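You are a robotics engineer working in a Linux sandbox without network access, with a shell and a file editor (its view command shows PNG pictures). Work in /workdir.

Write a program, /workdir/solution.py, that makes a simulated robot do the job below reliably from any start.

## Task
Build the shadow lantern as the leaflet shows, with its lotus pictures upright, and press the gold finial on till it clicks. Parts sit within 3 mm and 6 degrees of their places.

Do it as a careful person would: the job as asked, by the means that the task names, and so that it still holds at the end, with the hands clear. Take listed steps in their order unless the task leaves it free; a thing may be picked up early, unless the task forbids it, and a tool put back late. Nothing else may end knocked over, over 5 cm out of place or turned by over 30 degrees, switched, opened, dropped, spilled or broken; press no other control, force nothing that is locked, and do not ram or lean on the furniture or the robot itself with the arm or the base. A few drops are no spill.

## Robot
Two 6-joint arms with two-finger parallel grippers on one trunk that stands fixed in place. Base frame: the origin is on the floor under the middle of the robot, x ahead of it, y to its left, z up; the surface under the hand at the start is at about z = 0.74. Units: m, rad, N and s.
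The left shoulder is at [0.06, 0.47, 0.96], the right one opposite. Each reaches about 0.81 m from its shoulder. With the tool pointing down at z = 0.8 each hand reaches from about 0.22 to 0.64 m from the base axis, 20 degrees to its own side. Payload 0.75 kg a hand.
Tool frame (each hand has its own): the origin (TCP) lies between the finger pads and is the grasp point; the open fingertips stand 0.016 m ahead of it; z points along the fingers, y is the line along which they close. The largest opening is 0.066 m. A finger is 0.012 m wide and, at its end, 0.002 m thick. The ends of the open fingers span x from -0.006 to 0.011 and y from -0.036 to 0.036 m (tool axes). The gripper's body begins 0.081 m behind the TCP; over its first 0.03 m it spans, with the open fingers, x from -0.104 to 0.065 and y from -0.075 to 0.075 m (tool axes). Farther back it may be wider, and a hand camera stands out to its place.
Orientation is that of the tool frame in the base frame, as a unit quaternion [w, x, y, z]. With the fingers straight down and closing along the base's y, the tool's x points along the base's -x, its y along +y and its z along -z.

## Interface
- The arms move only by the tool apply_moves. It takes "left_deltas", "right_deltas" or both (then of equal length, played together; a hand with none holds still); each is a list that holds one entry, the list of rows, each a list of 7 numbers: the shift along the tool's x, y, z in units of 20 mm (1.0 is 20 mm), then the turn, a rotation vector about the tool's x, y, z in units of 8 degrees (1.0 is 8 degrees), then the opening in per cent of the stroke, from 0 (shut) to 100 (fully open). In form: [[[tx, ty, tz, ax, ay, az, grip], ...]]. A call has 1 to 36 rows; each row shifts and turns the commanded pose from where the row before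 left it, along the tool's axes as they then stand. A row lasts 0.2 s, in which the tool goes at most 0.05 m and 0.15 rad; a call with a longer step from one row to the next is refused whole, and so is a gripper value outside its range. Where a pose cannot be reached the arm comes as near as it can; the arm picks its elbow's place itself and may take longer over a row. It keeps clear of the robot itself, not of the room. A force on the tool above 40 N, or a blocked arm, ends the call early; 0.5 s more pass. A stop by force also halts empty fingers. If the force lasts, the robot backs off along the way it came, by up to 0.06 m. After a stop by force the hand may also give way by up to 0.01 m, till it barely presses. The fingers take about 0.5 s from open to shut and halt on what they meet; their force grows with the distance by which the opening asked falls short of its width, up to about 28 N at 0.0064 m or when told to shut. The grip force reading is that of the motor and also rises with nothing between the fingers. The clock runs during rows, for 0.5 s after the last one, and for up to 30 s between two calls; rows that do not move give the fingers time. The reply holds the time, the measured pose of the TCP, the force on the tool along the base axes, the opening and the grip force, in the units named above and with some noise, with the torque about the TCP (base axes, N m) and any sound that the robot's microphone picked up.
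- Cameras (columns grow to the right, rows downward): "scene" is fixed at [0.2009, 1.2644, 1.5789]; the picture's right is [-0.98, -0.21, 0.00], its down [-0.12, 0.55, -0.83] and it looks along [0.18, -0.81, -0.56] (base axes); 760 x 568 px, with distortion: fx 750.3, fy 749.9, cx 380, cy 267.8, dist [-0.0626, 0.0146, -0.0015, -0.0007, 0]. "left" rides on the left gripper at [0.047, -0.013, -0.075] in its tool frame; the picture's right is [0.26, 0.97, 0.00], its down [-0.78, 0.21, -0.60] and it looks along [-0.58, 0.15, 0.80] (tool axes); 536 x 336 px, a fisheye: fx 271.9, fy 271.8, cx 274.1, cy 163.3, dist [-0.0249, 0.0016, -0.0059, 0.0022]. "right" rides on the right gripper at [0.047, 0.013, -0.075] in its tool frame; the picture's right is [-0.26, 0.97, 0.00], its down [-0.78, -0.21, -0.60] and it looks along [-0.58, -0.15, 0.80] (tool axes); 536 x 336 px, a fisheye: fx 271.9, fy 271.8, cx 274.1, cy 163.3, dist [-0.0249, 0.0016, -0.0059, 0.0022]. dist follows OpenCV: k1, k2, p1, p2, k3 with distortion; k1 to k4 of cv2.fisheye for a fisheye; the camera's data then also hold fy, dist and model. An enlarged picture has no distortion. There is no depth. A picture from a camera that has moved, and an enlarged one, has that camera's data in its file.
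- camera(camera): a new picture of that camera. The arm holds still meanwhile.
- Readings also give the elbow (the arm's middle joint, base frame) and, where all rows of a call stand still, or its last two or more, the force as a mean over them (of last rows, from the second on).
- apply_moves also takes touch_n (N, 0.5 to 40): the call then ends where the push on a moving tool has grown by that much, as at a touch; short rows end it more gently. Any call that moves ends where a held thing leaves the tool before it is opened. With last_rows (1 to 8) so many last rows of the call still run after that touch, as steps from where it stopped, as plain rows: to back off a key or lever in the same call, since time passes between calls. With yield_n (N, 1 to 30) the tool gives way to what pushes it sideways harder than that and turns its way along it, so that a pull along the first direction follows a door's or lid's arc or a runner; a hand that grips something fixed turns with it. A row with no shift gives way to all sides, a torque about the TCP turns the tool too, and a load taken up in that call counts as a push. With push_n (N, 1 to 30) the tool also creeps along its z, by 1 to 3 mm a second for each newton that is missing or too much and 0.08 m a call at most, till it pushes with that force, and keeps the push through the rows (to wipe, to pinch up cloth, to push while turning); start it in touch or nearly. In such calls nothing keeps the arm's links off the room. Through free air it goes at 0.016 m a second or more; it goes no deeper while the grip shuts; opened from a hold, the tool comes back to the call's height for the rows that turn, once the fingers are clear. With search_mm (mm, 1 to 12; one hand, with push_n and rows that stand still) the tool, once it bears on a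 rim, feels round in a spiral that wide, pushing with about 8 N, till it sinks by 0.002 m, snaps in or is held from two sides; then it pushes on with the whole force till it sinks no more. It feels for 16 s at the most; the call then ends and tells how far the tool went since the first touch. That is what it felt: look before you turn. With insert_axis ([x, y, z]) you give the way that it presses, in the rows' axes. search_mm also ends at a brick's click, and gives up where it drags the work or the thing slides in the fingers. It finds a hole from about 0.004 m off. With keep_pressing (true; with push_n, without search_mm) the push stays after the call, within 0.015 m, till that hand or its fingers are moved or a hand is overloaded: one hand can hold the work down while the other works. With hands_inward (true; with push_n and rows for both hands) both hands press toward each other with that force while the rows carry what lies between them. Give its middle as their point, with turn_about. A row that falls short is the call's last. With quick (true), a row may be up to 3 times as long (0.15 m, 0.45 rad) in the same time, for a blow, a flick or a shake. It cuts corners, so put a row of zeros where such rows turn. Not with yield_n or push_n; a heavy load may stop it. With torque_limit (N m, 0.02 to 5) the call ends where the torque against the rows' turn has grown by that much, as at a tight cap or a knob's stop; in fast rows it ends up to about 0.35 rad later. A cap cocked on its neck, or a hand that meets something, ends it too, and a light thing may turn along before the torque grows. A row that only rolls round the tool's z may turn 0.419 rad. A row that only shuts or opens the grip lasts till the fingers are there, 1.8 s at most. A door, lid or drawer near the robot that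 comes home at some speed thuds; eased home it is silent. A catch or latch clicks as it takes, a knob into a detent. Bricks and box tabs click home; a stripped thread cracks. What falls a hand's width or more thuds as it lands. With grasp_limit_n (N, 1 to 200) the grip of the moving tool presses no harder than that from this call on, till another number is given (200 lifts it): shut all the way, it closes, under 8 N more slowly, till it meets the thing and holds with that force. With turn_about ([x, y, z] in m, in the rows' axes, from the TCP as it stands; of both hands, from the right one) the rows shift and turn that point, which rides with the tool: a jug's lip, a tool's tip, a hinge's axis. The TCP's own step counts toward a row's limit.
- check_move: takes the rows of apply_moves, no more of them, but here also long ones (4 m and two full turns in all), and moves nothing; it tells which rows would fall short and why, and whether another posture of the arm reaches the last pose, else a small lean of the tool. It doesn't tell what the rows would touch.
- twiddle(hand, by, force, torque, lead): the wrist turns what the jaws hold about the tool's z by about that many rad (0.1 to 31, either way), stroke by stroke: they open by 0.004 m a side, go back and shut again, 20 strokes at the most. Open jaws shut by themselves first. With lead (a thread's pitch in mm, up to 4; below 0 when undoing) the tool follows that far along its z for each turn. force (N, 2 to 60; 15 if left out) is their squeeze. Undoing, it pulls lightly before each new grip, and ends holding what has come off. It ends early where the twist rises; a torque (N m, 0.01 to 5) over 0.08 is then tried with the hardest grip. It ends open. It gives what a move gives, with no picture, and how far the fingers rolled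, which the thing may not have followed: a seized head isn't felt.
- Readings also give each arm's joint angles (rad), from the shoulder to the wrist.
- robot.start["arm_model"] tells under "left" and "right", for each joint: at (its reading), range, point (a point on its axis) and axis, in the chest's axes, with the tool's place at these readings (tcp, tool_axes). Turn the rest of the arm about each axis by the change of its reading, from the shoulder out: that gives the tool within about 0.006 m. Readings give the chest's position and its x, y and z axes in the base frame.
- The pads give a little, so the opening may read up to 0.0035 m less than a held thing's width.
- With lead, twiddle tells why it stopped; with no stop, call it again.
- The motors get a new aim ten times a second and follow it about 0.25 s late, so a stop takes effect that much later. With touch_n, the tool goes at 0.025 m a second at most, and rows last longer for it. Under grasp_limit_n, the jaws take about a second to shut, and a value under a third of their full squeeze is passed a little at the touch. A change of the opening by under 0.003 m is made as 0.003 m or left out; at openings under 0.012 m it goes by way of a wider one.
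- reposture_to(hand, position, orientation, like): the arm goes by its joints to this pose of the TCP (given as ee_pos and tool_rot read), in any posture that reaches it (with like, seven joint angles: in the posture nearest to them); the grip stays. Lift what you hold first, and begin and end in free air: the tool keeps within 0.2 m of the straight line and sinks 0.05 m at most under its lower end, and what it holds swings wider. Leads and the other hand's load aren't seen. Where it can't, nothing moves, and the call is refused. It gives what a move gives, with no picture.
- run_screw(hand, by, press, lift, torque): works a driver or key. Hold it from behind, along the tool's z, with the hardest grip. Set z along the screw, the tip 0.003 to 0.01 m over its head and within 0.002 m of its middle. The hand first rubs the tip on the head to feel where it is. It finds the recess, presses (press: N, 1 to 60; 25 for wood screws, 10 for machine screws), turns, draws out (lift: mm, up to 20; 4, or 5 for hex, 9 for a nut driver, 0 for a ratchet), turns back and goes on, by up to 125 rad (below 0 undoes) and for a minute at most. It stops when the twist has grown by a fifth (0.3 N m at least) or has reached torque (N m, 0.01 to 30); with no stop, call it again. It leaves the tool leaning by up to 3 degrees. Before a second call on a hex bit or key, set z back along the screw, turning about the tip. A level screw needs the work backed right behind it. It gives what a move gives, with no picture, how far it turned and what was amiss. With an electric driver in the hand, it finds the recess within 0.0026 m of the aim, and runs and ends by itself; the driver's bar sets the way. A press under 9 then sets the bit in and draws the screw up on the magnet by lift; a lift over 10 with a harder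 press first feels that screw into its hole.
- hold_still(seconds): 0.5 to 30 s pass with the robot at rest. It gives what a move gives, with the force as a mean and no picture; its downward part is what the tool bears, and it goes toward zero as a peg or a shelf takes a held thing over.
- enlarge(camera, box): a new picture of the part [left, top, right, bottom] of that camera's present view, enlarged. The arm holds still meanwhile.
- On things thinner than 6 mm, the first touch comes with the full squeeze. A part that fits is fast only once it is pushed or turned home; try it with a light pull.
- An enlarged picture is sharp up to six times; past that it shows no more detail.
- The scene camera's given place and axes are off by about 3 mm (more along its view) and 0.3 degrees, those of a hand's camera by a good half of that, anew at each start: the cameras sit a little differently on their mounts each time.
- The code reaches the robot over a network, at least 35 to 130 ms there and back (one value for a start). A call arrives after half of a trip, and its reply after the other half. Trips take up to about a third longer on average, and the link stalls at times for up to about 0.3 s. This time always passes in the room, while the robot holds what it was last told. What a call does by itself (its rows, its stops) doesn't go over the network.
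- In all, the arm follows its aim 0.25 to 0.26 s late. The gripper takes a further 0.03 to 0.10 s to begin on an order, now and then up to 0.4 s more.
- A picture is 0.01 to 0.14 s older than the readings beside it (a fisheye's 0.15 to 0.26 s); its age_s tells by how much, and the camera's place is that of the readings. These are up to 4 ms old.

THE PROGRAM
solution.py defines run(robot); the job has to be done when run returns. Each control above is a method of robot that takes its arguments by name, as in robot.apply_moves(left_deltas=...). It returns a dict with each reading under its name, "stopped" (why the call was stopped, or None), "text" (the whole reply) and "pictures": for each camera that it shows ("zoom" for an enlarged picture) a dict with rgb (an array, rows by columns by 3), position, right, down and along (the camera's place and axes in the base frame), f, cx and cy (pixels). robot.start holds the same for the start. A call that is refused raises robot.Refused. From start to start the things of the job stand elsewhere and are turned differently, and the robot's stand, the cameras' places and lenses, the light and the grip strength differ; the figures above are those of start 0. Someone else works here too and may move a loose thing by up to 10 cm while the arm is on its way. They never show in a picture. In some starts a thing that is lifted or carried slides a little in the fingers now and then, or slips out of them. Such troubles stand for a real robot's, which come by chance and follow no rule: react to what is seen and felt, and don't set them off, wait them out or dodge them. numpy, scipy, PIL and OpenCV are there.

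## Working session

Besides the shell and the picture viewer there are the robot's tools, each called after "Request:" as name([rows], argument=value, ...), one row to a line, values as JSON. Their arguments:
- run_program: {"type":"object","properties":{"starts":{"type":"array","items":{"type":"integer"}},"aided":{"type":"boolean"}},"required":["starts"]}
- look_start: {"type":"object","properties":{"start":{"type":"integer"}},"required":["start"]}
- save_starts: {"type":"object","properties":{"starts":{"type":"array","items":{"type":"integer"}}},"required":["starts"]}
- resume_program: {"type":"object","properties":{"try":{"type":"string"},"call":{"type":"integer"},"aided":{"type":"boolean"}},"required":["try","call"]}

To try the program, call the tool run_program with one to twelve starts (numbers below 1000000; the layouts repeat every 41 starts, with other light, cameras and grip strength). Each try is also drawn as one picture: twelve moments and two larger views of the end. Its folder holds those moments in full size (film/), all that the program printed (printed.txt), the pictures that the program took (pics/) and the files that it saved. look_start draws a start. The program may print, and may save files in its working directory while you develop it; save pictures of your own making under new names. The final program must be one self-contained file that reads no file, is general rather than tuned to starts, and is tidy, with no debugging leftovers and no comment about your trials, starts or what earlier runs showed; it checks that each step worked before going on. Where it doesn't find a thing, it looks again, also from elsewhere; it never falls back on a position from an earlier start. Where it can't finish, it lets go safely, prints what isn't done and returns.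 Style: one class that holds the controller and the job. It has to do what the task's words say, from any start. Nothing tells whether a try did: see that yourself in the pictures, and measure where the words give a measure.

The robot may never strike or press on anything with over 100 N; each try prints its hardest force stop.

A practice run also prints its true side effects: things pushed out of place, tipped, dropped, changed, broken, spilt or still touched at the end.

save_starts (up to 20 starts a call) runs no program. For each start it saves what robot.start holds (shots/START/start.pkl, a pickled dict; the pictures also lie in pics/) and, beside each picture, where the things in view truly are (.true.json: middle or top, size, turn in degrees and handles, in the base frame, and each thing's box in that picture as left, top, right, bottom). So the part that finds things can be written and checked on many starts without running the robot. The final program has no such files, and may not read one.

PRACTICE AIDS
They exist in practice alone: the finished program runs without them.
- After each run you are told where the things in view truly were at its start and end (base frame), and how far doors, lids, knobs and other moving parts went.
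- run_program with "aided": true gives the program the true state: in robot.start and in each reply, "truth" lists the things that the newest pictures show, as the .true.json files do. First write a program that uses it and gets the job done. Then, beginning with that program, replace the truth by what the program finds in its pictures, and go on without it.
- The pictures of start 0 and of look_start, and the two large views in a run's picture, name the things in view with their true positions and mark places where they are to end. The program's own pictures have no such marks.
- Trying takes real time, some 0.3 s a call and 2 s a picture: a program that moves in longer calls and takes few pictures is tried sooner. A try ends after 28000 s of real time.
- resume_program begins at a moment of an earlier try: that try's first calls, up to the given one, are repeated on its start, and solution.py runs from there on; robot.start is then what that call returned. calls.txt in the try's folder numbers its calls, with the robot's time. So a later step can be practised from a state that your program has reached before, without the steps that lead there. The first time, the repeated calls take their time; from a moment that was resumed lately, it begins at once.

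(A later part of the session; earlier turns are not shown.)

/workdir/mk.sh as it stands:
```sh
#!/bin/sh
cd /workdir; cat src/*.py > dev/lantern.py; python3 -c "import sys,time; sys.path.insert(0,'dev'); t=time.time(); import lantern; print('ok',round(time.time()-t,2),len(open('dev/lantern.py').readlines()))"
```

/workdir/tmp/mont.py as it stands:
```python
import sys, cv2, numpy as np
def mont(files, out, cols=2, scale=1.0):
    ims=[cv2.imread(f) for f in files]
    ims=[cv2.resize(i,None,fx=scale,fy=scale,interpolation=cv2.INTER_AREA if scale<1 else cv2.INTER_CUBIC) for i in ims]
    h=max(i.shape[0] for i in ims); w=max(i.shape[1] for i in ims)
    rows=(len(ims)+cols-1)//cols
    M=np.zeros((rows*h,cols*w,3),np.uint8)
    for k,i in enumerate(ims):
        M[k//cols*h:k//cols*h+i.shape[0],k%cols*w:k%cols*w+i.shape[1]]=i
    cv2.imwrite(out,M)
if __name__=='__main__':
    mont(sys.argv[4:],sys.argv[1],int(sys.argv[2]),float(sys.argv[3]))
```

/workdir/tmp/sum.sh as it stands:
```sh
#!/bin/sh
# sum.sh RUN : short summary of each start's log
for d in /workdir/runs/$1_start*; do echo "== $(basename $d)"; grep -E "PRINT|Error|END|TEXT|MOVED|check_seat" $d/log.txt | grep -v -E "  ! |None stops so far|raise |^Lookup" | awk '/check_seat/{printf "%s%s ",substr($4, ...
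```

```bash
cd /workdir && cat src/g_job.py
```

```text
    # Handling the parts.

    def forget(self, part):
        """Notes that a part is no longer where it was thought to be."""
        attach(part, None)
        if part in self.things:
            self.things.remove(part)

    def search(self, part):
        """Finds a lost part: in its rack, near the place where it was last, or anywhere on the table."""
        if part.parent is not None:
            self.relocate(part.parent)
            if self.examine(part, leaning(part.pose), 0.012):
                return
        centre = np.append(middle(part)[:2], TABLE)
        self.keep_out = LOOSE_THINGS + [body("trace", part.shape, world(part))] * (part in self.things)
        self.forget(part)
        arm = self.nearest(centre)
        self.park(self.other(arm))
        views = self.look_round(arm, around(centre, 0.08), around(centre, 0.17), 0.33, (0, 35), 3, [])
        if not self.find(part, views):
            self.take_stock()
        self.keep_out = LOOSE_THINGS

    def still_there(self, arm, part):
        """A last look at a part from just above it."""
        view = self.snap(arm, outline(part, 0.01))
        return (edge_points(view, part, self.things).telling.sum() < 60
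                or self.locate([view], [part], [part.pose], 0.003, spread(0.7, 0.3, 0.3, 0.5)) > 0.35)

    def pick(self, part, seat):
        """Picks up a resting part by a grasp that suits the rest of its way."""
        arm, tool = self.plan_pick(part, seat)
        self.park(self.other(arm))
        hold = inverse(world(part)) @ tool
        lift = shift(z=headroom(tool, part.shape, world(part), self.way_out(part)))
        self.reach(arm, solve(arm, lift @ tool))
        self.open_fingers(arm, self.widest(part, tool))
        self.glide(arm, shift(z=clear_of(tool, outline(part)[:, Z].max() + 0.01)) @ tool, 0.015, pause=3)
        if not self.still_there(arm, part):
            raise RuntimeError(f"the {part.name} has been moved")
        tool = world(part) @ hold
        self.glide(arm, shift(z=0.012) @ tool, 0.01, pause=0)
        self.settle(arm, tool, shift(z=0.012) @ tool)
        self.grip(arm, part)
        self.glide(arm, shift(z=0.02) @ tool, pause=0)
        self.glide(arm, lift @ tool, 0.015, pause=0)

    def sight_load(self, arm, seat, count):
        """Fits the load, which may have slid in the fingers, and what carries its seat to pictures from both hands,
        the other of which looks from so many new sides; tells whether they were seen clearly."""
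        part, watcher = arm.load, self.other(arm)
        carriers = [seat.parent] if seat and seat.parent else []
        carriers += [thing for thing in self.things if thing.shape is POST and thing.parent in carriers]
        focus = outline(part)[::2] if seat else outline(part)
        if carriers:
            focus = np.vstack([focus, outline(body("mouth", part.shape, shift(z=seat.mouth) @ world(seat)))[::2]])
        frame = np.vstack([outline(part, 0.01), around(focus.mean(0) - [0, 0, 0.02], 0.05)])
        views = self.look_round(watcher, focus, frame, 0.17 + part.shape.radius, (45, 85), count, [part, *carriers])
        views = [*(views or [self.snap(watcher, frame)]), self.snap(arm, frame)]
        before = [(node, node.pose) for node in [part, *carriers]]
        free = [(part, np.array([3 * MM, MM, 3 * MM, 1.5 * DEGREE, 4 * DEGREE, 1.5 * DEGREE]))]
        for carrier in carriers[:1]:
            free.append((carrier, spread(2, 0.01, 0.001, 1.5) if carrier is self.base else spread(1.5, 0.7, 0.4, 1.5)))
            self.locate(views, carriers, yawed(carrier.pose, 0, 0, 1) + yawed(carrier.pose, -3, 3, 6), 0.008, free[1][1])
        for most, radius in (20, 0.012), (100, 0.03):
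            pivots = turn(Y, np.array(sorted(range(-most, most + 1, 4), key=abs)) * DEGREE)
            if self.locate(views, [part], pivots @ before[0][1], radius, free[0][1], 4) > 0.6:
                break
        free += [(view, spread(1, 1, 0.2, 0.2)) for view in views[:-1]] + [(views[-1], spread(0.3, 0.3, 0.08, 0.08))]
        fit(views, [part, *carriers], free, self.things, (2 * MM, 1.2 * MM, 0.8 * MM, 0.8 * MM))
        if all(agreement(views, things, self.things) > 0.45 for things in ([part], carriers) if things):
            return True
        for node, pose in before:
            node.pose = pose
        return False

    def hand_over(self, giver, way):
        """Passes the load to the other hand in the air."""
        part, taker = giver.load, self.other(giver)
        self.park(taker)
        self.reach(giver, solve(giver, way.tool))
        if not self.sight_load(giver, None, 2):
            raise RuntimeError(f"the {part.name} was not seen clearly")
        self.reach(taker, solve(taker, world(part) @ way.take @ shift(z=-0.05)))
        self.open_fingers(taker, opening(part.kind, 8))
        self.glide(taker, world(part) @ way.take @ shift(z=-0.012), 0.01, pause=0)
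        self.settle(taker, world(part) @ way.take, world(part) @ way.take @ shift(z=-0.012))
        self.grip(taker, part)
        self.release(giver)
        self.glide(giver, giver.pose @ shift(z=-0.05), 0.01, pause=0)
        self.park(giver)

    def place(self, arm, way):
        """Puts the load on a seat and lets go of it."""
        part, seat = arm.load, way.seat
        spot = inverse(world(seat)) @ way.tool @ part.pose
        drop = spot[Z, 3] if seat.parent else 0
        spot[:3, 3] = 0

        def tool(height=0.0):
            return shift(z=height) @ world(seat) @ spot @ inverse(part.pose)

        def goes_down(height, step):
            arrived = self.lower(arm, tool(height), step)
            self.sight_load(arm, seat, 0)
            miss = difference(world(part), shift(z=height) @ world(seat) @ spot)
            return self.clicked or arrived and length(miss[:2]) < 3 * MM and miss[Z] < 3.5 * MM and length(miss[3:5]) < 4 * DEGREE

        self.clicked = False
        lift = headroom(tool(), part.shape, world(seat), seat.mouth)
        self.park(self.other(arm))
        self.reach(arm, solve(arm, tool(lift)))
        arm.reserved = solve(arm, tool(np.array([0, lift / 2, lift])))
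        clicks = part.shape is FINIAL and seat.parent
        stages = [(max(drop + bool(clicks) * 4 * MM, seat.mouth - 0.028), 0.006)] + [(drop, 0.012)] * (seat.mouth > 0.03)
        for _ in range(5):
            hover = tool(seat.mouth + 0.017)
            self.glide(arm, hover, 0.008)
            if not self.sight_load(arm, seat, 2):
                raise RuntimeError(f"the {part.name} was not seen clearly")
            if length(difference(tool(seat.mouth + 0.017), hover) / spread(6, 6, 4, 4)) < 1:
                self.settle(arm, tool(seat.mouth + 0.005), tool(seat.mouth + 0.017), part.pose[:3, 3], 2)
                if all(goes_down(*stage) for stage in stages):
                    break
        else:
            raise RuntimeError(f"the {part.name} does not go into its place")
        if clicks:
            self.press(arm, tool())
        top = tool(lift)
        self.release(arm)
        part.pose = world(seat) @ spot
        self.glide(arm, shift(z=0.02) @ forward(arm, arm.wish), pause=0)
        self.glide(arm, top, 0.015, pause=2)
        arm.reserved = []

    def press(self, arm, tool):
        """Presses the load straight down, harder and harder, till it clicks."""
        goal = solve(arm, tool)
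        for force in range(4, 33, 4):
            if not self.clicked:
                self.follow(arm, [goal + yielding(arm, goal, arm.load.pose[:3, 3], np.array([0, 0, -force]))], pause=2)
        self.follow(arm, [goal], pause=2)
        if not self.clicked:
            raise RuntimeError(f"the {arm.load.name} does not click")

    def check_seat(self, part, seat):
        """Looks whether a part sits in its place, from new sides if in doubt, and makes it a piece of the lantern."""
        part.pose, part.parent = seat.pose, seat.parent
        if part not in self.things:
            self.things.append(part)
        frame, centre = outline(part, 0.04), shift(*part.shape.centre)
        for first in True, False:
            if first:
                views = [self.snap(arm, frame) for arm in self.arms]
            else:
                arm = self.nearest(middle(part))
                self.park(self.other(arm))
                views = self.look_round(arm, outline(part), frame, 0.17 + part.shape.radius, (20, 70), 3, [part])
            fit(views, [seat.parent], [(view, spread(1.5, 1.5, 0.3, 0.3)) for view in views], self.things)
            score = self.locate(views, [part], [seat.pose], 0.006, spread(1.5, 2.5, 2, 2), 1)
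            seen, part.pose = part.pose, seat.pose
            miss = difference(seen @ centre, seat.pose @ centre)
            if score > 0.45 and length(miss[:3]) < 3 * MM and length(miss[3:5]) < 5 * DEGREE:
                part.pose, seat.part = seen if part.shape is ROOF else seat.pose, part
                return True
        attach(part, None)
        return False

    def recover(self):
        """After a mishap, notes what has left the fingers, lifts both hands clear and looks where the base is."""
        for arm in self.arms:
            arm.reserved = []
            self.follow(arm, [], pause=3)
            if arm.load and not self.holds(arm, arm.load):
                self.forget(arm.load)
                arm.load = None
            if not arm.load and not arm.grip:
                self.open_fingers(arm, min(arm.width + 0.012, STROKE) / MM)
            postures = solve(arm, shift(z=np.arange(0, 0.16, 0.01)) @ forward(arm, arm.wish))
            postures = postures[np.isfinite(strain(postures))]
            if len(postures):
                self.follow(arm, postures[:np.minimum(self.room(arm, postures), 0.02).argmax() + 1])
            if arm.stopped:
                self.synchronise(arm)
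        self.relocate(self.base)

    def advance(self, part, seat):
        """Takes a part one step nearer to its seat; tells whether it has arrived."""
        if part.parent not in self.arms:
            over_seat = seat.ready and length((middle(part) - middle(seat))[:2]) < 0.02
            if over_seat and (self.clicked or part.shape is not FINIAL) and self.check_seat(part, seat):
                return True
            if part not in self.things or not self.examine(part, leaning(part.pose), 0.009):
                self.search(part)
            self.pick(part, seat)
        arm = part.parent
        way = self.plan(part, seat, [(arm, inverse(part.pose)[None], np.zeros(1))])
        if way.seat is None:
            self.hand_over(arm, way)
        else:
            self.place(arm, way)
        return not seat.ready

    def install(self, seat):
        """Brings a part to a seat, going on from the state of things after each mishap."""
        placed = [other.part for other in self.seats]
        part = min((part for part in self.parts if part.kind is seat.kind and part not in placed),
                   key=lambda part: length(middle(part) - self.nearest(middle(part)).shoulder))
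        troubled = False
        for _ in range(9):
            try:
                if troubled:
                    self.recover()
                troubled = False
                if self.advance(part, seat):
                    return
            except RuntimeError as mishap:
                print(f"Trying again, since {mishap}.")
                troubled = True
        raise LookupError(f"the {part.name} could not be put in its place")

    def build(self):
        """Fills the seats in the leaflet's order; of equal ones, that farthest from the arms comes first."""
        def rank(seat):
            point = world(seat)[:3, 3]
            return list(KINDS).index(seat.name), -length(point - self.nearest(point).shoulder)

        roof, top = self.seats[-2:]
        for seat in sorted(self.seats, key=rank):
            if seat.name == "post" and self.will_be_hemmed_in(self.parts[-1]):
                self.install(top)
            if seat is top and not top.ready:
                top.parent, top.pose, top.ready = roof.part, inverse(roof.pose) @ top.pose, True
            if not seat.part:
                self.install(seat)

    def run(self):
        for arm in self.arms:
            self.synchronise(arm)
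        self.calibrate()
        self.take_stock()
        self.build()
        for arm in self.arms:
            self.park(arm)


def run(robot):
    LanternBuilder(robot).run()
```

```bash
cd /workdir && ./mk.sh && grep -h END runs/031_*/log.txt; rm -rf tmp/src_032; cp -r src tmp/src_032
```

```text
ok 0.47 1579
 1821 #911 END {'calls': 911, 'views': 275, 'robot_s': 1673.6781606674194} cpu 137 rss 508
  937 #539 END {'calls': 539, 'views': 221, 'robot_s': 848.3708047866821} cpu 80 rss 718
  398 #233 END {'calls': 233, 'views': 126, 'robot_s': 347.1768057346344} cpu 37 rss 687
 1253 #618 END {'calls': 618, 'views': 181, 'robot_s': 1116.5661737918854} cpu 130 rss 325
  271 #162 END {'calls': 162, 'views': 94, 'robot_s': 218.1550440788269} cpu 38 rss 688
  346 #207 END {'calls': 207, 'views': 114, 'robot_s': 294.9535756111145} cpu 40 rss 688
```

Request:
run_program(starts=[2,3,4,5,6,9,11], aided=true)

```text
start 2: the program ran to its end; ended at 1743 s after 839 calls; force stops 0; side effects: none; picture: runs/032_start2/film.png
truly, at the start (base frame, m): lantern base middle [0.447, 0.051, 0.799], turned -93.0 degrees; lantern post middle [0.499, 0.44, 0.827], turned -97.0 degrees; lantern post middle [0.491, 0.381, 0.827], turned -97.0 degrees; lantern post middle [0.484, 0.321, 0.827], turned -97.0 degrees; lantern post middle [0.476, 0.262, 0.827], turned -97.0 degrees; lantern roof middle [0.357, 0.494, 0.776], turned -96.0 degrees; lotus panel middle [0.428, -0.116, 0.809], turned -89.0 degrees; lotus panel middle [0.431, -0.248, 0.809], turned -89.0 degrees; lotus panel middle [0.498, -0.114, 0.809], turned -89.0 degrees; lotus panel middle [0.501, -0.246, 0.809], turned -89.0 degrees; battery tea light middle [0.36, -0.231, 0.773], turned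 122.0 degrees; battery tea light middle [0.317, -0.007, 0.764], turned -158.0 degrees; shadow drum middle [0.669, -0.227, 0.768], turned -172.0 degrees; lantern finial middle [0.345, 0.241, 0.761], turned -50.0 degrees; lantern panel board middle [0.386, -0.183, 0.753], turned -89.0 degrees; lantern post board middle [0.383, 0.364, 0.753], turned -97.0 degrees
truly, at the end (base frame, m): lantern base middle [0.447, 0.05, 0.799], turned -93.0 degrees; lantern post middle [0.499, -0.008, 0.825], turned -3.0 degrees; lantern post middle [0.504, 0.102, 0.825], turned -93.0 degrees; lantern post middle [0.39, -0.003, 0.825], turned 177.0 degrees; lantern post middle [0.395, 0.108, 0.825], turned -93.0 degrees; lantern roof middle [0.446, 0.051, 0.914], turned 87.0 degrees; lotus panel middle [0.45, 0.105, 0.827], turned -3.0 degrees; lotus panel middle [0.502, 0.047, 0.827], turned -93.0 degrees; lotus panel middle [0.392, 0.053, 0.827], turned -93.0 degrees; lotus panel middle [0.445, -0.005, 0.827], turned 178.0 degrees; battery tea light middle [0.445, 0.024, 0.771], turned -131.0 degrees; battery tea light middle [0.448, 0.078, 0.771], turned -176.0 degrees; lantern finial middle [0.446, 0.051, 0.949], turned 47.0 degrees; lantern post board middle [0.383, 0.364, 0.753], turned -97.0 degrees; cake box leaflet middle [0.33, -0.751, 0.873], turned 0.0 degrees
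Trying again, since the panel 1 was not seen clearly.

start 3: the program ran to its end; ended at 826 s after 395 calls; force stops 0; side effects: none; picture: runs/032_start3/film.png
truly, at the start (base frame, m): lantern base middle [0.397, 0.012, 0.799], turned -63.0 degrees; lantern post middle [0.45, 0.372, 0.827], turned -92.0 degrees; lantern post middle [0.448, 0.312, 0.827], turned -92.0 degrees; lantern post middle [0.446, 0.252, 0.827], turned -92.0 degrees; lantern post middle [0.444, 0.192, 0.827], turned -92.0 degrees; lantern roof middle [0.296, 0.409, 0.776], turned -92.0 degrees; lotus panel middle [0.394, -0.206, 0.809], turned -91.0 degrees; lotus panel middle [0.391, -0.338, 0.809], turned -91.0 degrees; lotus panel middle [0.464, -0.208, 0.809], turned -91.0 degrees; lotus panel middle [0.461, -0.34, 0.809], turned -91.0 degrees; battery tea light middle [0.284, -0.397, 0.773], turned 139.0 degrees; battery tea light middle [0.227, -0.004, 0.764], turned -51.0 degrees; shadow drum middle [0.523, -0.325, 0.773], turned 1.0 degrees; lantern finial middle [0.403, 0.22, 0.761], turned 45.0 degrees; lantern panel board middle [0.349, -0.271, 0.753], turned -91.0 degrees; lantern post board middle [0.342, 0.286, 0.753], turned -92.0 degrees
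truly, at the end (base frame, m): lantern base middle [0.397, 0.012, 0.799], turned -63.0 degrees; lantern post middle [0.45, 0.372, 0.827], turned -92.0 degrees; lantern post middle [0.448, 0.312, 0.827], turned -92.0 degrees; lantern post middle [0.446, 0.252, 0.827], turned -92.0 degrees; lantern post middle [0.444, 0.192, 0.827], turned -92.0 degrees; lantern roof middle [0.296, 0.409, 0.776], turned -92.0 degrees; lotus panel middle [0.385, -0.206, 0.809], turned -92.0 degrees; lotus panel middle [0.379, -0.338, 0.809], turned -92.0 degrees; lotus panel middle [0.457, -0.209, 0.809], turned -92.0 degrees; lotus panel middle [0.449, -0.34, 0.809], turned -92.0 degrees; battery tea light middle [0.41, -0.012, 0.772], turned 82.0 degrees; battery tea light middle [0.385, 0.037, 0.772], turned 19.0 degrees; shadow drum middle [0.522, -0.343, 0.769], turned -82.0 degrees; lantern finial middle [0.403, 0.22, 0.761], turned 45.0 degrees; lantern panel board middle [0.339, -0.27, 0.753], turned -92.0 degrees; cake box leaflet middle [0.28, -0.801, 0.873], turned 0.0 degrees
Trying again, since the right hand missed the drum 1.
tock()
    ~~~~~~~~~~~~~~~^^
  File "/workdir/dev/hooks.py", line 26, in g
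    try: r=f(self,*a,**k)
           ~^^^^^^^^^^^^^
  File "/workdir/dev/lantern.py", line 1201, in take_stock
    raise LookupError("not everything was found on the table")
LookupError: not everything was found on the table

start 4: the program ran to its end; ended at 1594 s after 755 calls; force stops 0; side effects: none; picture: runs/032_start4/film.png
truly, at the start (base frame, m): lantern base middle [0.465, 0.015, 0.799], turned -97.0 degrees; lantern post middle [0.491, 0.364, 0.827], turned -92.0 degrees; lantern post middle [0.49, 0.304, 0.827], turned -92.0 degrees; lantern post middle [0.488, 0.244, 0.827], turned -92.0 degrees; lantern post middle [0.486, 0.184, 0.827], turned -92.0 degrees; lantern roof middle [0.321, 0.276, 0.776], turned -109.0 degrees; lotus panel middle [0.43, -0.245, 0.809], turned -85.0 degrees; lotus panel middle [0.442, -0.377, 0.809], turned -85.0 degrees; lotus panel middle [0.5, -0.239, 0.809], turned -85.0 degrees; lotus panel middle [0.512, -0.371, 0.809], turned -85.0 degrees; battery tea light middle [0.283, -0.476, 0.764], turned 34.0 degrees; battery tea light middle [0.353, -0.334, 0.773], turned -31.0 degrees; shadow drum middle [0.281, -0.052, 0.768], turned -177.0 degrees; lantern finial middle [0.444, 0.216, 0.761], turned -126.0 degrees; lantern panel board middle [0.393, -0.315, 0.753], turned -85.0 degrees; lantern post board middle [0.384, 0.277, 0.753], turned -92.0 degrees
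truly, at the end (base frame, m): lantern base middle [0.466, 0.014, 0.799], turned -97.0 degrees; lantern post middle [0.527, 0.062, 0.825], turned -8.0 degrees; lantern post middle [0.514, -0.047, 0.825], turned -7.0 degrees; lantern post middle [0.405, -0.034, 0.825], turned 173.0 degrees; lantern post middle [0.418, 0.076, 0.825], turned -97.0 degrees; lantern roof middle [0.466, 0.014, 0.914], turned 83.0 degrees; lotus panel middle [0.459, -0.041, 0.827], turned 173.0 degrees; lotus panel middle [0.521, 0.008, 0.827], turned -97.0 degrees; lotus panel middle [0.411, 0.021, 0.827], turned -97.0 degrees; lotus panel middle [0.473, 0.069, 0.827], turned -7.0 degrees; battery tea light middle [0.463, -0.012, 0.771], turned -62.0 degrees; battery tea light middle [0.47, 0.041, 0.771], turned 127.0 degrees; shadow drum middle [0.466, 0.014, 0.834], turned -158.0 degrees; lantern finial middle [0.466, 0.014, 0.949], turned 70.0 degrees; lantern panel board middle [0.393, -0.315, 0.753], turned -85.0 degrees
Trying again, since the roof 1 has been moved.
Trying again, since the roof 1 was not seen clearly.

start 5: the program ran to its end; ended at 2302 s after 1071 calls; force stops 0; side effects: none; picture: runs/032_start5/film.png
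truly, at the start (base frame, m): lantern base middle [0.385, 0.119, 0.799], turned -73.0 degrees; lantern post middle [0.426, 0.501, 0.827], turned -90.0 degrees; lantern post middle [0.426, 0.441, 0.827], turned -90.0 degrees; lantern post middle [0.427, 0.381, 0.827], turned -90.0 degrees; lantern post middle [0.427, 0.321, 0.827], turned -90.0 degrees; lantern roof middle [0.286, 0.474, 0.776], turned -61.0 degrees; lotus panel middle [0.393, -0.074, 0.809], turned -90.0 degrees; lotus panel middle [0.393, -0.206, 0.809], turned -90.0 degrees; lotus panel middle [0.463, -0.074, 0.809], turned -90.0 degrees; lotus panel middle [0.463, -0.206, 0.809], turned -90.0 degrees; battery tea light middle [0.208, 0.058, 0.764], turned -8.0 degrees; battery tea light middle [0.251, -0.257, 0.773], turned 45.0 degrees; shadow drum middle [0.335, -0.331, 0.768], turned 61.0 degrees; lantern finial middle [0.228, 0.222, 0.751], turned 95.0 degrees; shadow lantern leaflet middle [0.655, 0.152, 0.873], turned -89.0 degrees; lantern post board middle [0.321, 0.411, 0.753], turned -90.0 degrees
truly, at the end (base frame, m): lantern base middle [0.383, 0.116, 0.799], turned -74.0 degrees; lantern post middle [0.451, 0.078, 0.825], turned -164.0 degrees; lantern post middle [0.346, 0.048, 0.825], turned -164.0 degrees; lantern post middle [0.421, 0.184, 0.825], turned -164.0 degrees; lantern post middle [0.315, 0.154, 0.825], turned -164.0 degrees; lantern roof middle [0.383, 0.115, 0.915], turned -164.0 degrees; lotus panel middle [0.331, 0.1, 0.827], turned -74.0 degrees; lotus panel middle [0.398, 0.063, 0.827], turned -164.0 degrees; lotus panel middle [0.368, 0.169, 0.827], turned 16.0 degrees; lotus panel middle [0.436, 0.13, 0.827], turned -74.0 degrees; battery tea light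 middle [0.375, 0.142, 0.771], turned 98.0 degrees; battery tea light middle [0.392, 0.09, 0.771], turned -58.0 degrees; shadow drum middle [0.384, 0.116, 0.834], turned -73.0 degrees; lantern finial middle [0.383, 0.115, 0.949], turned 135.0 degrees; lantern post board middle [0.321, 0.411, 0.753], turned -90.0 degrees; cake box leaflet middle [0.28, -0.701, 0.873], turned 0.0 degrees
Trying again, since the tea light 2 does not go into its place.
Trying again, since the panel 3 does not go into its place.
Trying again, since the panel 3 was not seen clearly.
Trying again, since the panel 3 was not seen clearly.
Trying again, since the finial 1 was not seen clearly.

start 6: the program ran to its end; ended at 910 s after 427 calls; force stops 0; side effects: none; picture: runs/032_start6/film.png
truly, at the start (base frame, m): lantern base middle [0.397, 0.174, 0.799], turned -91.0 degrees; lantern post middle [0.501, 0.534, 0.827], turned -97.0 degrees; lantern post middle [0.494, 0.474, 0.827], turned -97.0 degrees; lantern post middle [0.487, 0.415, 0.827], turned -97.0 degrees; lantern post middle [0.479, 0.355, 0.827], turned -97.0 degrees; lantern roof middle [0.363, 0.565, 0.776], turned -92.0 degrees; lotus panel middle [0.443, -0.024, 0.809], turned -90.0 degrees; lotus panel middle [0.443, -0.156, 0.809], turned -90.0 degrees; lotus panel middle [0.513, -0.024, 0.809], turned -90.0 degrees; lotus panel middle [0.513, -0.156, 0.809], turned -90.0 degrees; battery tea light middle [0.338, -0.252, 0.764], turned 31.0 degrees; battery tea light middle [0.503, -0.25, 0.764], turned -6.0 degrees; shadow drum middle [0.254, 0.033, 0.774], turned 95.0 degrees; lantern finial middle [0.559, 0.485, 0.751], turned 84.0 degrees; lantern panel board middle [0.4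, -0.09, 0.753], turned -90.0 degrees; lantern post board middle [0.386, 0.457, 0.753], turned -97.0 degrees
truly, at the end (base frame, m): lantern base middle [0.396, 0.174, 0.799], turned -91.0 degrees; lantern post middle [0.501, 0.534, 0.827], turned -97.0 degrees; lantern post middle [0.494, 0.474, 0.827], turned -97.0 degrees; lantern post middle [0.487, 0.415, 0.827], turned -97.0 degrees; lantern post middle [0.479, 0.355, 0.827], turned -97.0 degrees; lantern roof middle [0.363, 0.565, 0.776], turned -92.0 degrees; lotus panel middle [0.472, -0.036, 0.809], turned -95.0 degrees; lotus panel middle [0.461, -0.167, 0.809], turned -95.0 degrees; lotus panel middle [0.542, -0.041, 0.809], turned -95.0 degrees; lotus panel middle [0.531, -0.173, 0.809], turned -95.0 degrees; battery tea light middle [0.397, 0.147, 0.772], turned -37.0 degrees; battery tea light middle [0.397, 0.201, 0.772], turned -32.0 degrees; shadow drum middle [0.25, 0.041, 0.768], turned 102.0 degrees; lantern finial middle [0.559, 0.485, 0.751], turned 84.0 degrees; lantern panel board middle [0.422, -0.098, 0.753], turned -95.0 degrees; lantern post board middle [0.386, 0.457, 0.753], turned -97.0 degrees
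Trying again, since the left hand missed the drum 1.
tock()
    ~~~~~~~~~~~~~~~^^
  File "/workdir/dev/hooks.py", line 26, in g
    try: r=f(self,*a,**k)
           ~^^^^^^^^^^^^^
  File "/workdir/dev/lantern.py", line 1201, in take_stock
    raise LookupError("not everything was found on the table")
LookupError: not everything was found on the table

start 9: the program ran to its end; ended at 1499 s after 738 calls; force stops 0; side effects: none; picture: runs/032_start9/film.png
truly, at the start (base frame, m): lantern base middle [0.511, 0.105, 0.799], turned -90.0 degrees; lantern post middle [0.549, 0.451, 0.827], turned -93.0 degrees; lantern post middle [0.545, 0.391, 0.827], turned -93.0 degrees; lantern post middle [0.542, 0.332, 0.827], turned -93.0 degrees; lantern post middle [0.539, 0.272, 0.827], turned -93.0 degrees; lantern roof middle [0.393, 0.513, 0.775], turned -176.0 degrees; lotus panel middle [0.493, -0.124, 0.809], turned -90.0 degrees; lotus panel middle [0.493, -0.256, 0.809], turned -90.0 degrees; lotus panel middle [0.563, -0.124, 0.809], turned -90.0 degrees; lotus panel middle [0.563, -0.256, 0.809], turned -90.0 degrees; battery tea light middle [0.522, -0.032, 0.764], turned 49.0 degrees; battery tea light middle [0.51, -0.368, 0.764], turned -77.0 degrees; shadow drum middle [0.318, 0.095, 0.768], turned 65.0 degrees; lantern finial middle [0.438, 0.275, 0.761], turned 67.0 degrees; lantern panel board middle [0.45, -0.19, 0.753], turned -90.0 degrees; lantern post board middle [0.439, 0.367, 0.753], turned -93.0 degrees
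truly, at the end (base frame, m): lantern base middle [0.512, 0.103, 0.799], turned -90.0 degrees; lantern post middle [0.567, 0.048, 0.825], turned 0.0 degrees; lantern post middle [0.567, 0.158, 0.825], turned 0.0 degrees; lantern post middle [0.457, 0.047, 0.825], turned -180.0 degrees; lantern post middle [0.456, 0.157, 0.825], turned -90.0 degrees; lantern roof middle [0.513, 0.102, 0.914], turned 0.0 degrees; lotus panel middle [0.512, 0.157, 0.827], turned 0.0 degrees; lotus panel middle [0.567, 0.103, 0.827], turned -89.0 degrees; lotus panel middle [0.457, 0.102, 0.827], turned -90.0 degrees; lotus panel middle [0.512, 0.047, 0.827], turned 1.0 degrees; battery tea light middle [0.511, 0.076, 0.771], turned -138.0 degrees; shadow drum middle [0.511, 0.102, 0.834], turned 108.0 degrees; lantern finial middle [0.513, 0.102, 0.949], turned 79.0 degrees; lantern post board middle [0.439, 0.367, 0.753], turned -93.0 degrees; cake box leaflet middle [0.38, -0.751, 0.873], turned 0.0 degrees

start 11: the program ran to its end; ended at 1625 s after 791 calls; force stops 0; side effects: none; picture: runs/032_start11/film.png
truly, at the start (base frame, m): lantern base middle [0.437, -0.001, 0.799], turned -93.0 degrees; lantern post middle [0.491, 0.393, 0.827], turned -89.0 degrees; lantern post middle [0.493, 0.333, 0.827], turned -89.0 degrees; lantern post middle [0.494, 0.273, 0.827], turned -89.0 degrees; lantern post middle [0.495, 0.213, 0.827], turned -89.0 degrees; lantern roof middle [0.369, 0.426, 0.776], turned -16.0 degrees; lotus panel middle [0.442, -0.19, 0.809], turned -94.0 degrees; lotus panel middle [0.432, -0.322, 0.809], turned -94.0 degrees; lotus panel middle [0.512, -0.196, 0.809], turned -94.0 degrees; lotus panel middle [0.502,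 -0.327, 0.809], turned -94.0 degrees; battery tea light middle [0.332, -0.416, 0.755], turned -7.0 degrees; battery tea light middle [0.244, -0.066, 0.755], turned 14.0 degrees; shadow drum middle [0.372, -0.156, 0.778], turned 95.0 degrees; lantern finial middle [0.253, 0.131, 0.751], turned -20.0 degrees; lantern panel board middle [0.394, -0.253, 0.753], turned -94.0 degrees; lantern post board middle [0.388, 0.301, 0.753], turned -89.0 degrees
truly, at the end (base frame, m): lantern base middle [0.436, 0.0, 0.799], turned -93.0 degrees; lantern post middle [0.494, 0.052, 0.825], turned -3.0 degrees; lantern post middle [0.489, -0.058, 0.825], turned -3.0 degrees; lantern post middle [0.384, 0.058, 0.825], turned 178.0 degrees; lantern post middle [0.379, -0.052, 0.825], turned 177.0 degrees; lantern roof middle [0.436, -0.001, 0.914], turned 177.0 degrees; lotus panel middle [0.439, 0.055, 0.827], turned -3.0 degrees; lotus panel middle [0.491, -0.004, 0.827], turned -93.0 degrees; lotus panel middle [0.434, -0.055, 0.827], turned 177.0 degrees; lotus panel middle [0.382, 0.002, 0.827], turned -93.0 degrees; battery tea light middle [0.438, 0.026, 0.771], turned -112.0 degrees; battery tea light middle [0.435, -0.027, 0.771], turned 134.0 degrees; shadow drum middle [0.437, -0.001, 0.834], turned 152.0 degrees; lantern finial middle [0.436, -0.001, 0.949], turned -180.0 degrees; lantern post board middle [0.388, 0.301, 0.753], turned -89.0 degrees
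```

```bash
cd /workdir && tmp/sum.sh 032 | cut -c1-200
```

```text
== 032_start11
te te dr po po po po pa pa pa pa ro 
 1940 #783     TEXT apply_moves None heard: snap
fi 
 1957 #791 END {'calls': 791, 'views': 222, 'robot_s': 1817.3591673374176} cpu 134 rss 204
== 032_start2
te te dr po po po po pa pa 
 1551 #586  PRINT Trying again, since the panel 1 was not seen clearly.
pa pa ro 
 2264 #831     TEXT apply_moves None heard: snap
fi 
 2281 #839 END {'calls': 839, 'views': 251, 'robot_s': 2119.956926345825} cpu 156 rss 202
== 032_start3
te te 
  416 #183     MOVED lantern panel board [-7.  1.  0.] -1.0
  427 #187  PRINT Trying again, since the right hand missed the drum 1.
  842 #395 ! install LookupError not everything was found on the table
  842 #395 END {'calls': 395, 'views': 185, 'robot_s': 771.400331735611} cpu 63 rss 308
== 032_start4
te te dr po po po po pa pa pa pa 
 1593 #635  PRINT Trying again, since the roof 1 has been moved.
 1693 #678  PRINT Trying again, since the roof 1 was not seen clearly.
ro 
 1882 #747     TEXT apply_moves None heard: snap
fi 
 1897 #755 END {'calls': 755, 'views': 214, 'robot_s': 1763.936348438263} cpu 125 rss 202
== 032_start5
te 
  568 #251  PRINT Trying again, since the tea light 2 does not go into its place.
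te dr po po po po 
 1649 #629  PRINT Trying again, since the panel 3 does not go into its place.
 1795 #665  PRINT Trying again, since the panel 3 was not seen clearly.
 1894 #689  PRINT Trying again, since the panel 3 was not seen clearly.
pa pa pa pa ro 
 2851 #1034  PRINT Trying again, since the finial 1 was not seen clearly.
 2949 #1063     TEXT apply_moves None heard: snap
fi 
 2968 #1071 END {'calls': 1071, 'views': 318, 'robot_s': 2714.4613103866577} cpu 250 rss 250
== 032_start6
te te 
  471 #210     MOVED lantern panel board [ 4. -1.  0.] -1.0
  474 #211     MOVED lantern panel board [10. -6.  0.] -2.0
  481 #213     MOVED lantern panel board [ 4. -1.  0.] -1.0
  489 #216     MOVED lantern panel board [4. 0. 0.] -1.0
  490 #217  PRINT Trying again, since the left hand missed the drum 1.
  911 #427 ! install LookupError not everything was found on the table
  911 #427 END {'calls': 427, 'views': 193, 'robot_s': 840.0860538482666} cpu 67 rss 314
== 032_start9
te te dr po po po po pa pa pa pa ro 
 1844 #730     TEXT apply_moves None heard: snap
fi 
 1858 #738 END {'calls': 738, 'views': 206, 'robot_s': 1745.1076166629791} cpu 109 rss 202
```

```bash
cd /workdir && grep -v -E "follow|enlarge|vantage|route|adjust|locate" runs/032_start3/log.txt | cut -c1-190 | sed -n 1,140p | grep -v -E "agree|check_seat|settle|lower|sight_load|release" | head -90
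```

```text
    1 #1   synchronise left -> None aim-read [  0.2  -7.7 -20.1  -0.5   3.4   0.1] 
    1 #2   synchronise right -> None aim-read [  1.3  -6.8 -19.1  -0.5   4.2   1.4] 
    1 #2   > calibrate
   36 #17   gather_sightings left dict -> True  cpu 3.7
   74 #32   gather_sightings right dict -> True  cpu 4.3
   83 #35   gather_sightings left dict -> True  cpu 0.7
   83 #35  CHECKPOINT 
   83 #35  calibrate -> None TRUE [([0.397, 0.012, 0.799], -63.0)] cpu 8.8
   83 #35  > take_stock
   83 #35   > overview
  128 #66   overview -> list20  cpu 1.3
  129 #66   find_leaflet list20 -> None leaflet[636.3  56.9 739.5] ax[-0.1  0.1] 
  137 #66   find_board list20 post -> None [('post board', '[343.4 290.1 737.2] ax[-0.   0.1]')] cpu 4.9
  140 #66   find_board list20 panel -> None [('panel board', '[ 355.  -265.9  738.2] ax[-0.1  0.1]')] cpu 3.1
  156 #71   examine roof 1 list15 -> True [295.3 413.2 749.9] ax[0.1 0.1] mine-true [-0.7  4.2  0.4] tilt 0 cpu 0.7
  171 #76   examine drum 1 list25 -> True [ 523.7 -318.6  747.7] ax[11.5 -0.2] mine-true [6.3 6.3 2.1] tilt 12 cpu 1.2
  182 #80   examine tea light 1 list25 -> True [ 290.9 -393.9  750.8] ax[-0.1  0.5] mine-true [6.9 3.3 1.3] tilt 0 cpu 1.2
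  195 #85   examine tea light 2 list25 -> True [230.   -0.1 740.9] ax[0.  0.1] mine-true [3.  3.9 0.4] tilt 0 cpu 1.1
  207 #89   examine finial 1 list25 -> True [392.9 238.1 760.3] ax[ 36.9 -43.8] mine-true [ 0.9  5.1 -0.6] tilt 90 cpu 1.5
  207 #89  CHECKPOINT 
  207 #89  take_stock -> None  cpu 15.8
  207 #89  > install tea light
  218 #94   examine tea light 1 list5 -> True [ 290.8 -393.7  750.6] ax[-0.3  0.5] mine-true [6.7 3.5 1.1] tilt 0 cpu 0.6
  218 #94   > pick tea light 1 tea light
  218 #94    plan tea light 1 tea light -> rec cost 1.5 right tea light tool z [-0.05, 0.25, -0.97] 
  223 #98    still_there right tea light 1 -> True  
  229 #102   grip right tea light 1 -> None w 28.6 [-3.6  1.  34.2] ax[15.  -0.2] 
  232 #104  plan tea light 1 tea light -> rec cost 1.3 right tea light tool z [-0.06, 0.25, -0.97] 
  232 #104  > place right rec
  274 #119    wiggle right -> None push 2.1 
  285 #128 CHECKPOINT 
  285 #128 install -> None  cpu 4.2
  285 #128 > install tea light
  298 #133  examine tea light 2 list5 -> True [229.8  -0.9 740.1] ax[0.  0.5] mine-true [ 2.8  3.3 -0.4] tilt 0 cpu 0.7
  298 #133  > pick tea light 2 tea light
  298 #133   plan tea light 2 tea light -> rec cost 1.2 left tea light tool z [0.17, -0.19, -0.97] 
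  308 #138   still_there left tea light 2 -> True  
  322 #147   grip left tea light 2 -> None w 28.3 [11.3 -0.9 34.9] ax[-15.    0.2] 
  326 #149  plan tea light 2 tea light -> rec cost 0.9 left tea light tool z [0.12, -0.23, -0.97] 
  326 #149  > place left rec
  368 #160    wiggle left -> None push 2.4 
  382 #169 CHECKPOINT 
  382 #169 install -> None  cpu 4.6
  382 #169 > install drum
  395 #174  examine drum 1 list5 -> True [ 523.5 -318.7  747.5] ax[11.5 -0.1] mine-true [6.1 6.3 2. ] tilt 12 cpu 0.7
  395 #174  > pick drum 1 drum
  395 #174   plan drum 1 drum -> rec cost 0.4 right drum tool z [0.14, 0.22, -0.97] 
  401 #178   still_there right drum 1 -> True  
  416 #183     MOVED lantern panel board [-7.  1.  0.] -1.0
  427 #187   ! grip RuntimeError the right hand missed the drum 1
  427 #187  ! pick RuntimeError the right hand missed the drum 1
  427 #187  PRINT Trying again, since the right hand missed the drum 1.
  427 #187  > recover
  461 #201  examine drum 1 list5 -> False [ 523.1 -319.3  747.4] ax[11.5 -0.1] mine-true [ 6.8 23.7  5.8] tilt 90 cpu 0.6
  461 #201  > search drum 1
  482 #211   examine drum 1 list25 -> False [ 434. -364.  750.] ax[0. 0.] mine-true [-88. -21.   9.] tilt 90 cpu 1.1
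  491 #215   examine drum 1 list25 -> False [ 446. -272.  750.] ax[0. 0.] mine-true [-76.  71.   9.] tilt 90 cpu 1.1
  501 #219   examine drum 1 list25 -> False [ 362. -312.  750.] ax[0. 0.] mine-true [-160.   31.    9.] tilt 90 cpu 1.2
  501 #219   > take_stock
  501 #219    > overview
  548 #251    overview -> list20  cpu 1.8
  559 #255    examine drum 1 list25 -> False [ 434. -324.  750.] ax[0. 0.] mine-true [-88.  19.   9.] tilt 90 cpu 1.1
  570 #259    examine drum 1 list25 -> False [ 434. -228.  750.] ax[0. 0.] mine-true [-88. 115.   9.] tilt 90 cpu 1.2
  584 #263    examine drum 1 list25 -> False [ 438. -372.  750.] ax[0. 0.] mine-true [-84. -29.   9.] tilt 90 cpu 1.3
  584 #263    > overview
  636 #295    overview -> list20  cpu 1.7
  645 #299    examine drum 1 list25 -> False [ 430. -328.  750.] ax[0. 0.] mine-true [-92.  15.   9.] tilt 90 cpu 1.1
  657 #303    examine drum 1 list25 -> False [ 434. -228.  750.] ax[0. 0.] mine-true [-88. 115.   9.] tilt 90 cpu 1.2
  672 #307    examine drum 1 list25 -> False [ 442. -372.  750.] ax[0. 0.] mine-true [-80. -29.   9.] tilt 90 cpu 1.6
  672 #307    > overview
  724 #339    overview -> list20  cpu 1.9
  734 #343    examine drum 1 list25 -> False [ 430. -328.  750.] ax[0. 0.] mine-true [-92.  15.   9.] tilt 90 cpu 1.2
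  746 #347    examine drum 1 list25 -> False [ 434. -220.  750.] ax[0. 0.] mine-true [-88. 123.   9.] tilt 90 cpu 1.4
  757 #351    examine drum 1 list25 -> False [ 358. -324.  750.] ax[0. 0.] mine-true [-164.   19.    9.] tilt 90 cpu 1.4
  757 #351    > overview
  809 #383    overview -> list20  cpu 1.8
  819 #387    examine drum 1 list25 -> False [ 434. -316.  750.] ax[0. 0.] mine-true [-88.  27.   9.] tilt 90 cpu 1.3
  832 #391    examine drum 1 list25 -> False [ 362. -352.  750.] ax[0. 0.] mine-true [-160.   -9.    9.] tilt 90 cpu 1.2
  842 #395    examine drum 1 list25 -> False [ 434. -364.  750.] ax[0. 0.] mine-true [-88. -21.   9.] tilt 90 cpu 1.3
  842 #395   ! take_stock LookupError not everything was found on the table
  842 #395  ! search LookupError not everything was found on the table
  842 #395 ! install LookupError not everything was found on the table
  842 #395 Traceback (most recent call last):
  File "/workdir/dev/hooks.py", line 125, in run
    try: go(b)
         ~~^^^
  File "/workdir/dev/lantern.py", line 1573, in run
    self.build()
    ~~~~~~~~~~^^
  File "/workdir/dev/lantern.py", line 1566, in build
```

```bash
cd /workdir && awk '{n=substr($2,2)+0} n>=174 && n<=190' runs/032_start3/log.txt | cut -c1-200; echo; awk '{n=substr($2,2)+0} n>=200 && n<=219' runs/032_start6/log.txt | cut -c1-200; ls runs/032_start3/o | grep drum | head -20;  ls runs/032_start6/o | grep drum | head -20
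```

```text
  394 #174   enlarge right 175 -> v66 f 586 
  395 #174   locate [v65,v66] [drum 1] -> 0.705  
  395 #174  examine drum 1 list5 -> True [ 523.5 -318.7  747.5] ax[11.5 -0.1] mine-true [6.1 6.3 2. ] tilt 12 cpu 0.7
  395 #174  > pick drum 1 drum
  395 #174   plan drum 1 drum -> rec cost 0.4 right drum tool z [0.14, 0.22, -0.97] 
  397 #175   follow right a(11, 6) -> None dq [-1.9  0.9  9.  -2.   6.3  2.9] e [ 1.4 -0.3  3.1] w 45.6 F [ 5.4  0.6 -1.4] +---+- 
  398 #176   follow right [] -> None dq [-0.3  1.3  9.5  0.7 10.1  3.3] e [ 0.7 -0.1  3.4] w 65.5 F [ 1.1 -0.7 -1.4] +---+- 
  400 #177   follow right a(3, 6) -> None dq [ 1.3 -9.7  8.3 -0.4  4.5  2.5] e [-0.6  0.4  2.6] w 65.5 F [ 2.  -0.5  1.6] ++++-- 
  401 #178    enlarge right 122 -> v67 f 478 
  401 #178    locate [v67] [drum 1] -> 0.779  
  401 #178   still_there right drum 1 -> True  
  402 #179   follow right a(4, 6) -> None dq [ -1.1 -19.4 -12.2   6.5  -6.3  -0.4] e [ 5.1  2.9 13.1] w 65.5 F [2.4 1.4 9. ] -+++-- 
  406 #180    follow right a(6, 6) -> None dq [ -2.3 -30.9 -16.7  18.7  11.6   8.7] e [11.6  6.8 19.9] w 66.0 F [ 6.5  3.6 13.1] -+++-- 
  409 #181    follow right a(6, 6) -> None dq [ -2.1 -20.   -9.2   8.9   2.1   1.4] e [ 6.   3.9 12.4] w 66.0 F [ 6.3  2.8 18. ] -+++-- 
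  412 #182    follow right a(6, 6) -> None dq [  0.4 -22.9   7.4   0.8 -19.3 -10.6] e [-2.4 -0.2 10.5] w 66.0 F [ 3.2  0.4 24.3] -+++-- 
  416 #183     MOVED lantern panel board [-7.  1.  0.] -1.0
  416 #183    follow right a(6, 6) -> None dq [  7.6  16.3  10.7 -10.6  -2.5   2.1] e [ -5.4  -6.8 -10.8] w 65.8 F [1.8 0.6 2.6] -+++-- 
  420 #184    follow right a(6, 6) -> None dq [ -0.5  10.8  13.4 -17.3  -1.2  -4.2] e [-6.2 -4.2 -9.1] w 65.5 F [2.1 0.5 2.1] -+++-- 
  424 #185    follow right a(6, 6) -> None dq [  0.7   7.9  17.3 -10.   -1.3  -4.8] e [-6.9 -3.5 -8.2] w 65.8 F [-2.1  0.5  2.8] -+++-- 
  424 #185   settle right T[ 532.1 -317.5  793.2] -> None miss [-6.9 -3.5 -8.2] 
  425 #186    follow right [] -> None dq [ 1.4  9.2 15.9 -8.8 -2.9 -3.9] e [-6.9 -3.6 -8.4] w 63.6 F [-4.3 -0.4  3.4] -+++-- 
  427 #187    follow right [] -> None dq [ 1.4  9.2 15.9 -8.8 -2.9 -3.9] e [-6.9 -3.6 -8.4] w 63.6 F [-3.5 -0.3  4.4] -+++-- 
  427 #187   ! grip RuntimeError the right hand missed the drum 1
  427 #187  ! pick RuntimeError the right hand missed the drum 1
  427 #187  PRINT Trying again, since the right hand missed the drum 1.
  427 #187  > recover
  428 #188   follow left [] -> None dq [ 6.1 19.6 11.7  1.9  5.1  4. ] e [-5.7  1.7  0. ] w 46.3 F [0.3 0.  1. ] +-+++- 
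  430 #189   follow left [[0.0, -0.6, 1.85, 0.0, 1.6, 0.0]] -> None dq [ 6.1 19.6 11.7  1.9  5.1  4. ] e [-5.7  1.7  0. ] w 46.3 F [-0.2 -0.1  0.5] +-+++- 
  432 #190   follow right [] -> None dq [ 1.4  9.6 15.2 -8.8 -3.2 -3.9] e [-6.8 -3.6 -8.4] w 63.6 F [-2.7 -0.3  3.5] -+++-- 

  452 #200   follow right a(22, 6) -> None dq [ 2.9 -2.2 -3.7  1.   1.8  4.2] e [ 0.4 -0.8  0.7] w 46.4 F [3.  0.7 1.6] --+-++ 
  452 #200    route left [-1.12, 0.36, 1.72, -0.03, 0.91, 0.83] -> [[-0.79, 0.23, 1.96, 0.05, 0.9, 0.74],[-1.12, 0.36, 1.72, -0.03, 0.91, 0.83]]  
  455 #201    follow left a(13, 6) -> None dq [ 1.6  4.4  4.   2.6  2.5 -2.4] e [-0.8 -1.  -0.9] w 46.2 F [-2.6  4.1 -0.7] -+--++ 
  455 #201   vantage left a(8, 3) -> True  
  456 #202   enlarge left 179 -> v73 f 617 
  459 #203    follow left a(20, 6) -> None dq [ 1.8 -2.   9.4 -1.5  4.3 -5.3] e [-1.  -1.7  3.3] w 46.2 F [-1.   9.3  0.4] -+-++- 
  459 #203   vantage left a(8, 3) -> True  
  460 #204   enlarge left 175 -> v74 f 610 
  460 #204   locate [v73,v74] [drum 1] -> 0.837  
  460 #204  examine drum 1 list5 -> True [266.1  28.6 746.7] ax[-11.5   9.8] mine-true [ 6.5  0.4 -0.3] tilt 15 cpu 0.5
  460 #204  > pick drum 1 drum
  460 #204   plan drum 1 drum -> rec cost 0.1 left drum tool z [-0.18, 0.19, -0.97] 
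  463 #205   follow left a(15, 6) -> None dq [ 2.3 -2.9 -2.1 -2.   2.9 -2.7] e [ 1.7 -0.4 -0.8] w 46.2 F [ 2.3 -6.4 -1. ] +-+--+ 
  464 #206   follow left [] -> None dq [ 3.4 -2.  -0.7  2.5  4.1 -0.2] e [ 1.3 -0.3 -0.8] w 66.0 F [ 2.  -5.7 -1. ] +-+--+ 
  466 #207   follow left a(3, 6) -> None dq [ 3.5 -2.6 -2.9  1.9 -2.6  1. ] e [2.2 0.1 2.1] w 66.0 F [-0.2 -0.2  0.9] ++++-- 
  466 #208    enlarge left 130 -> v75 f 459 
  466 #208    locate [v75] [drum 1] -> 0.683  
  466 #208   still_there left drum 1 -> True  
  468 #209   follow left a(4, 6) -> None dq [-25.2 -11.8 -11.  -11.4  -7.5  -0.1] e [-11.4  -9.3   8.3] w 66.0 F [-5.5  0.2 11. ] ++++-- 
  471 #210     MOVED lantern panel board [ 4. -1.  0.] -1.0
  471 #210    follow left a(6, 6) -> None dq [ 29.9 -22.7  -8.2 -13.   -5.6  -2.3] e [-13.4 -11.5  12.7] w 66.0 F [-5.1  0.6 12.7] -+++-- 
  474 #211     MOVED lantern panel board [10. -6.  0.] -2.0
  474 #211    follow left a(6, 6) -> None dq [ -0.1 -20.4  -4.7   2.  -12.2   1.5] e [ 1.5 -2.2 11.1] w 66.0 F [-6.2  5.1 22.5] -+++-- 
  478 #212    follow left a(6, 6) -> None dq [ -3.7 -18.  -11.    5.9   1.9  -1.2] e [ 5.2 -5.8 11.6] w 66.0 F [-4.2  0.6 25.6] -+++-- 
  481 #213     MOVED lantern panel board [ 4. -1.  0.] -1.0
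  481 #213    follow left a(6, 6) -> None dq [ -3.1 -18.  -10.2  10.4  -5.6   2.9] e [ 5.1 -4.  11.5] w 66.0 F [-2.8  0.  29.6] -+++-- 
  484 #214    follow left a(6, 6) -> None dq [-7.7 21.  10.9  0.7  8.6  1. ] e [  1.1   7.1 -12.7] w 66.0 F [-0.7  1.3  4.2] -+++-- 
  487 #215    follow left a(6, 6) -> None dq [-8.7 15.1 20.3  3.5 15.2  7.5] e [  1.5   8.4 -12.1] w 66.0 F [-1.4 -0.3  2.6] -+++-- 
  487 #215   settle left T[258.   32.5 791.1] -> None miss [  1.5   8.4 -12.1] 
  489 #216     MOVED lantern panel board [4. 0. 0.] -1.0
  489 #216    follow left [] -> None dq [-8.7 16.6 18.2  2.4 10.2  6.7] e [  1.3   8.9 -12.3] w 64.2 F [-1.8  1.1  3.1] -+++-- 
  490 #217    follow left [] -> None dq [-8.9 16.7 18.   2.5 10.1  6.5] e [  1.4   8.9 -12.3] w 64.0 F [-1.1  0.   2.6] -+++-- 
  490 #217   ! grip RuntimeError the left hand missed the drum 1
  490 #217  ! pick RuntimeError the left hand missed the drum 1
  490 #217  PRINT Trying again, since the left hand missed the drum 1.
  490 #217  > recover
  492 #218   follow left [] -> None dq [-8.9 16.9 18.   2.5 10.3  6.5] e [  1.4   8.9 -12.4] w 64.0 F [-1.2  0.9  3.8] -+++-- 
  494 #219   follow left a(7, 6) -> None dq [-7.5 -6.3  9.6 -1.3  9.1 -9.3] e [ 3.9  1.  -0.4] w 66.0 F [ 0.1  0.  -1.9] ----++ 
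v102_drum1_locate.jpg
v104_drum1_locate.jpg
v106_drum1_locate.jpg
v128_drum1_locate.jpg
v130_drum1_locate.jpg
v132_drum1_locate.jpg
v154_drum1_locate.jpg
v156_drum1_locate.jpg
v158_drum1_locate.jpg
v180_drum1_locate.jpg
v182_drum1_locate.jpg
v184_drum1_locate.jpg
v38_drum1_locate.jpg
v66_drum1_locate.jpg
v67_drum1_locate.jpg
v71_drum1_locate.jpg
v76_drum1_locate.jpg
v78_drum1_locate.jpg
v80_drum1_locate.jpg
v110_drum1_locate.jpg
v112_drum1_locate.jpg
v114_drum1_locate.jpg
v136_drum1_locate.jpg
v138_drum1_locate.jpg
v140_drum1_locate.jpg
v162_drum1_locate.jpg
v164_drum1_locate.jpg
v166_drum1_locate.jpg
v188_drum1_locate.jpg
v190_drum1_locate.jpg
v192_drum1_locate.jpg
v38_drum1_locate.jpg
v74_drum1_locate.jpg
v75_drum1_locate.jpg
v79_drum1_locate.jpg
v84_drum1_locate.jpg
v86_drum1_locate.jpg
v88_drum1_locate.jpg
```

```bash
cd /workdir && python3 tmp/mont.py tmp/m.png 3 0.9 runs/032_start3/v/065.png runs/032_start3/v/066.png runs/032_start3/v/067.png runs/032_start6/v/073.png runs/032_start6/v/074.png runs/032_start6/v/075.png
```

```text
(no output)
```

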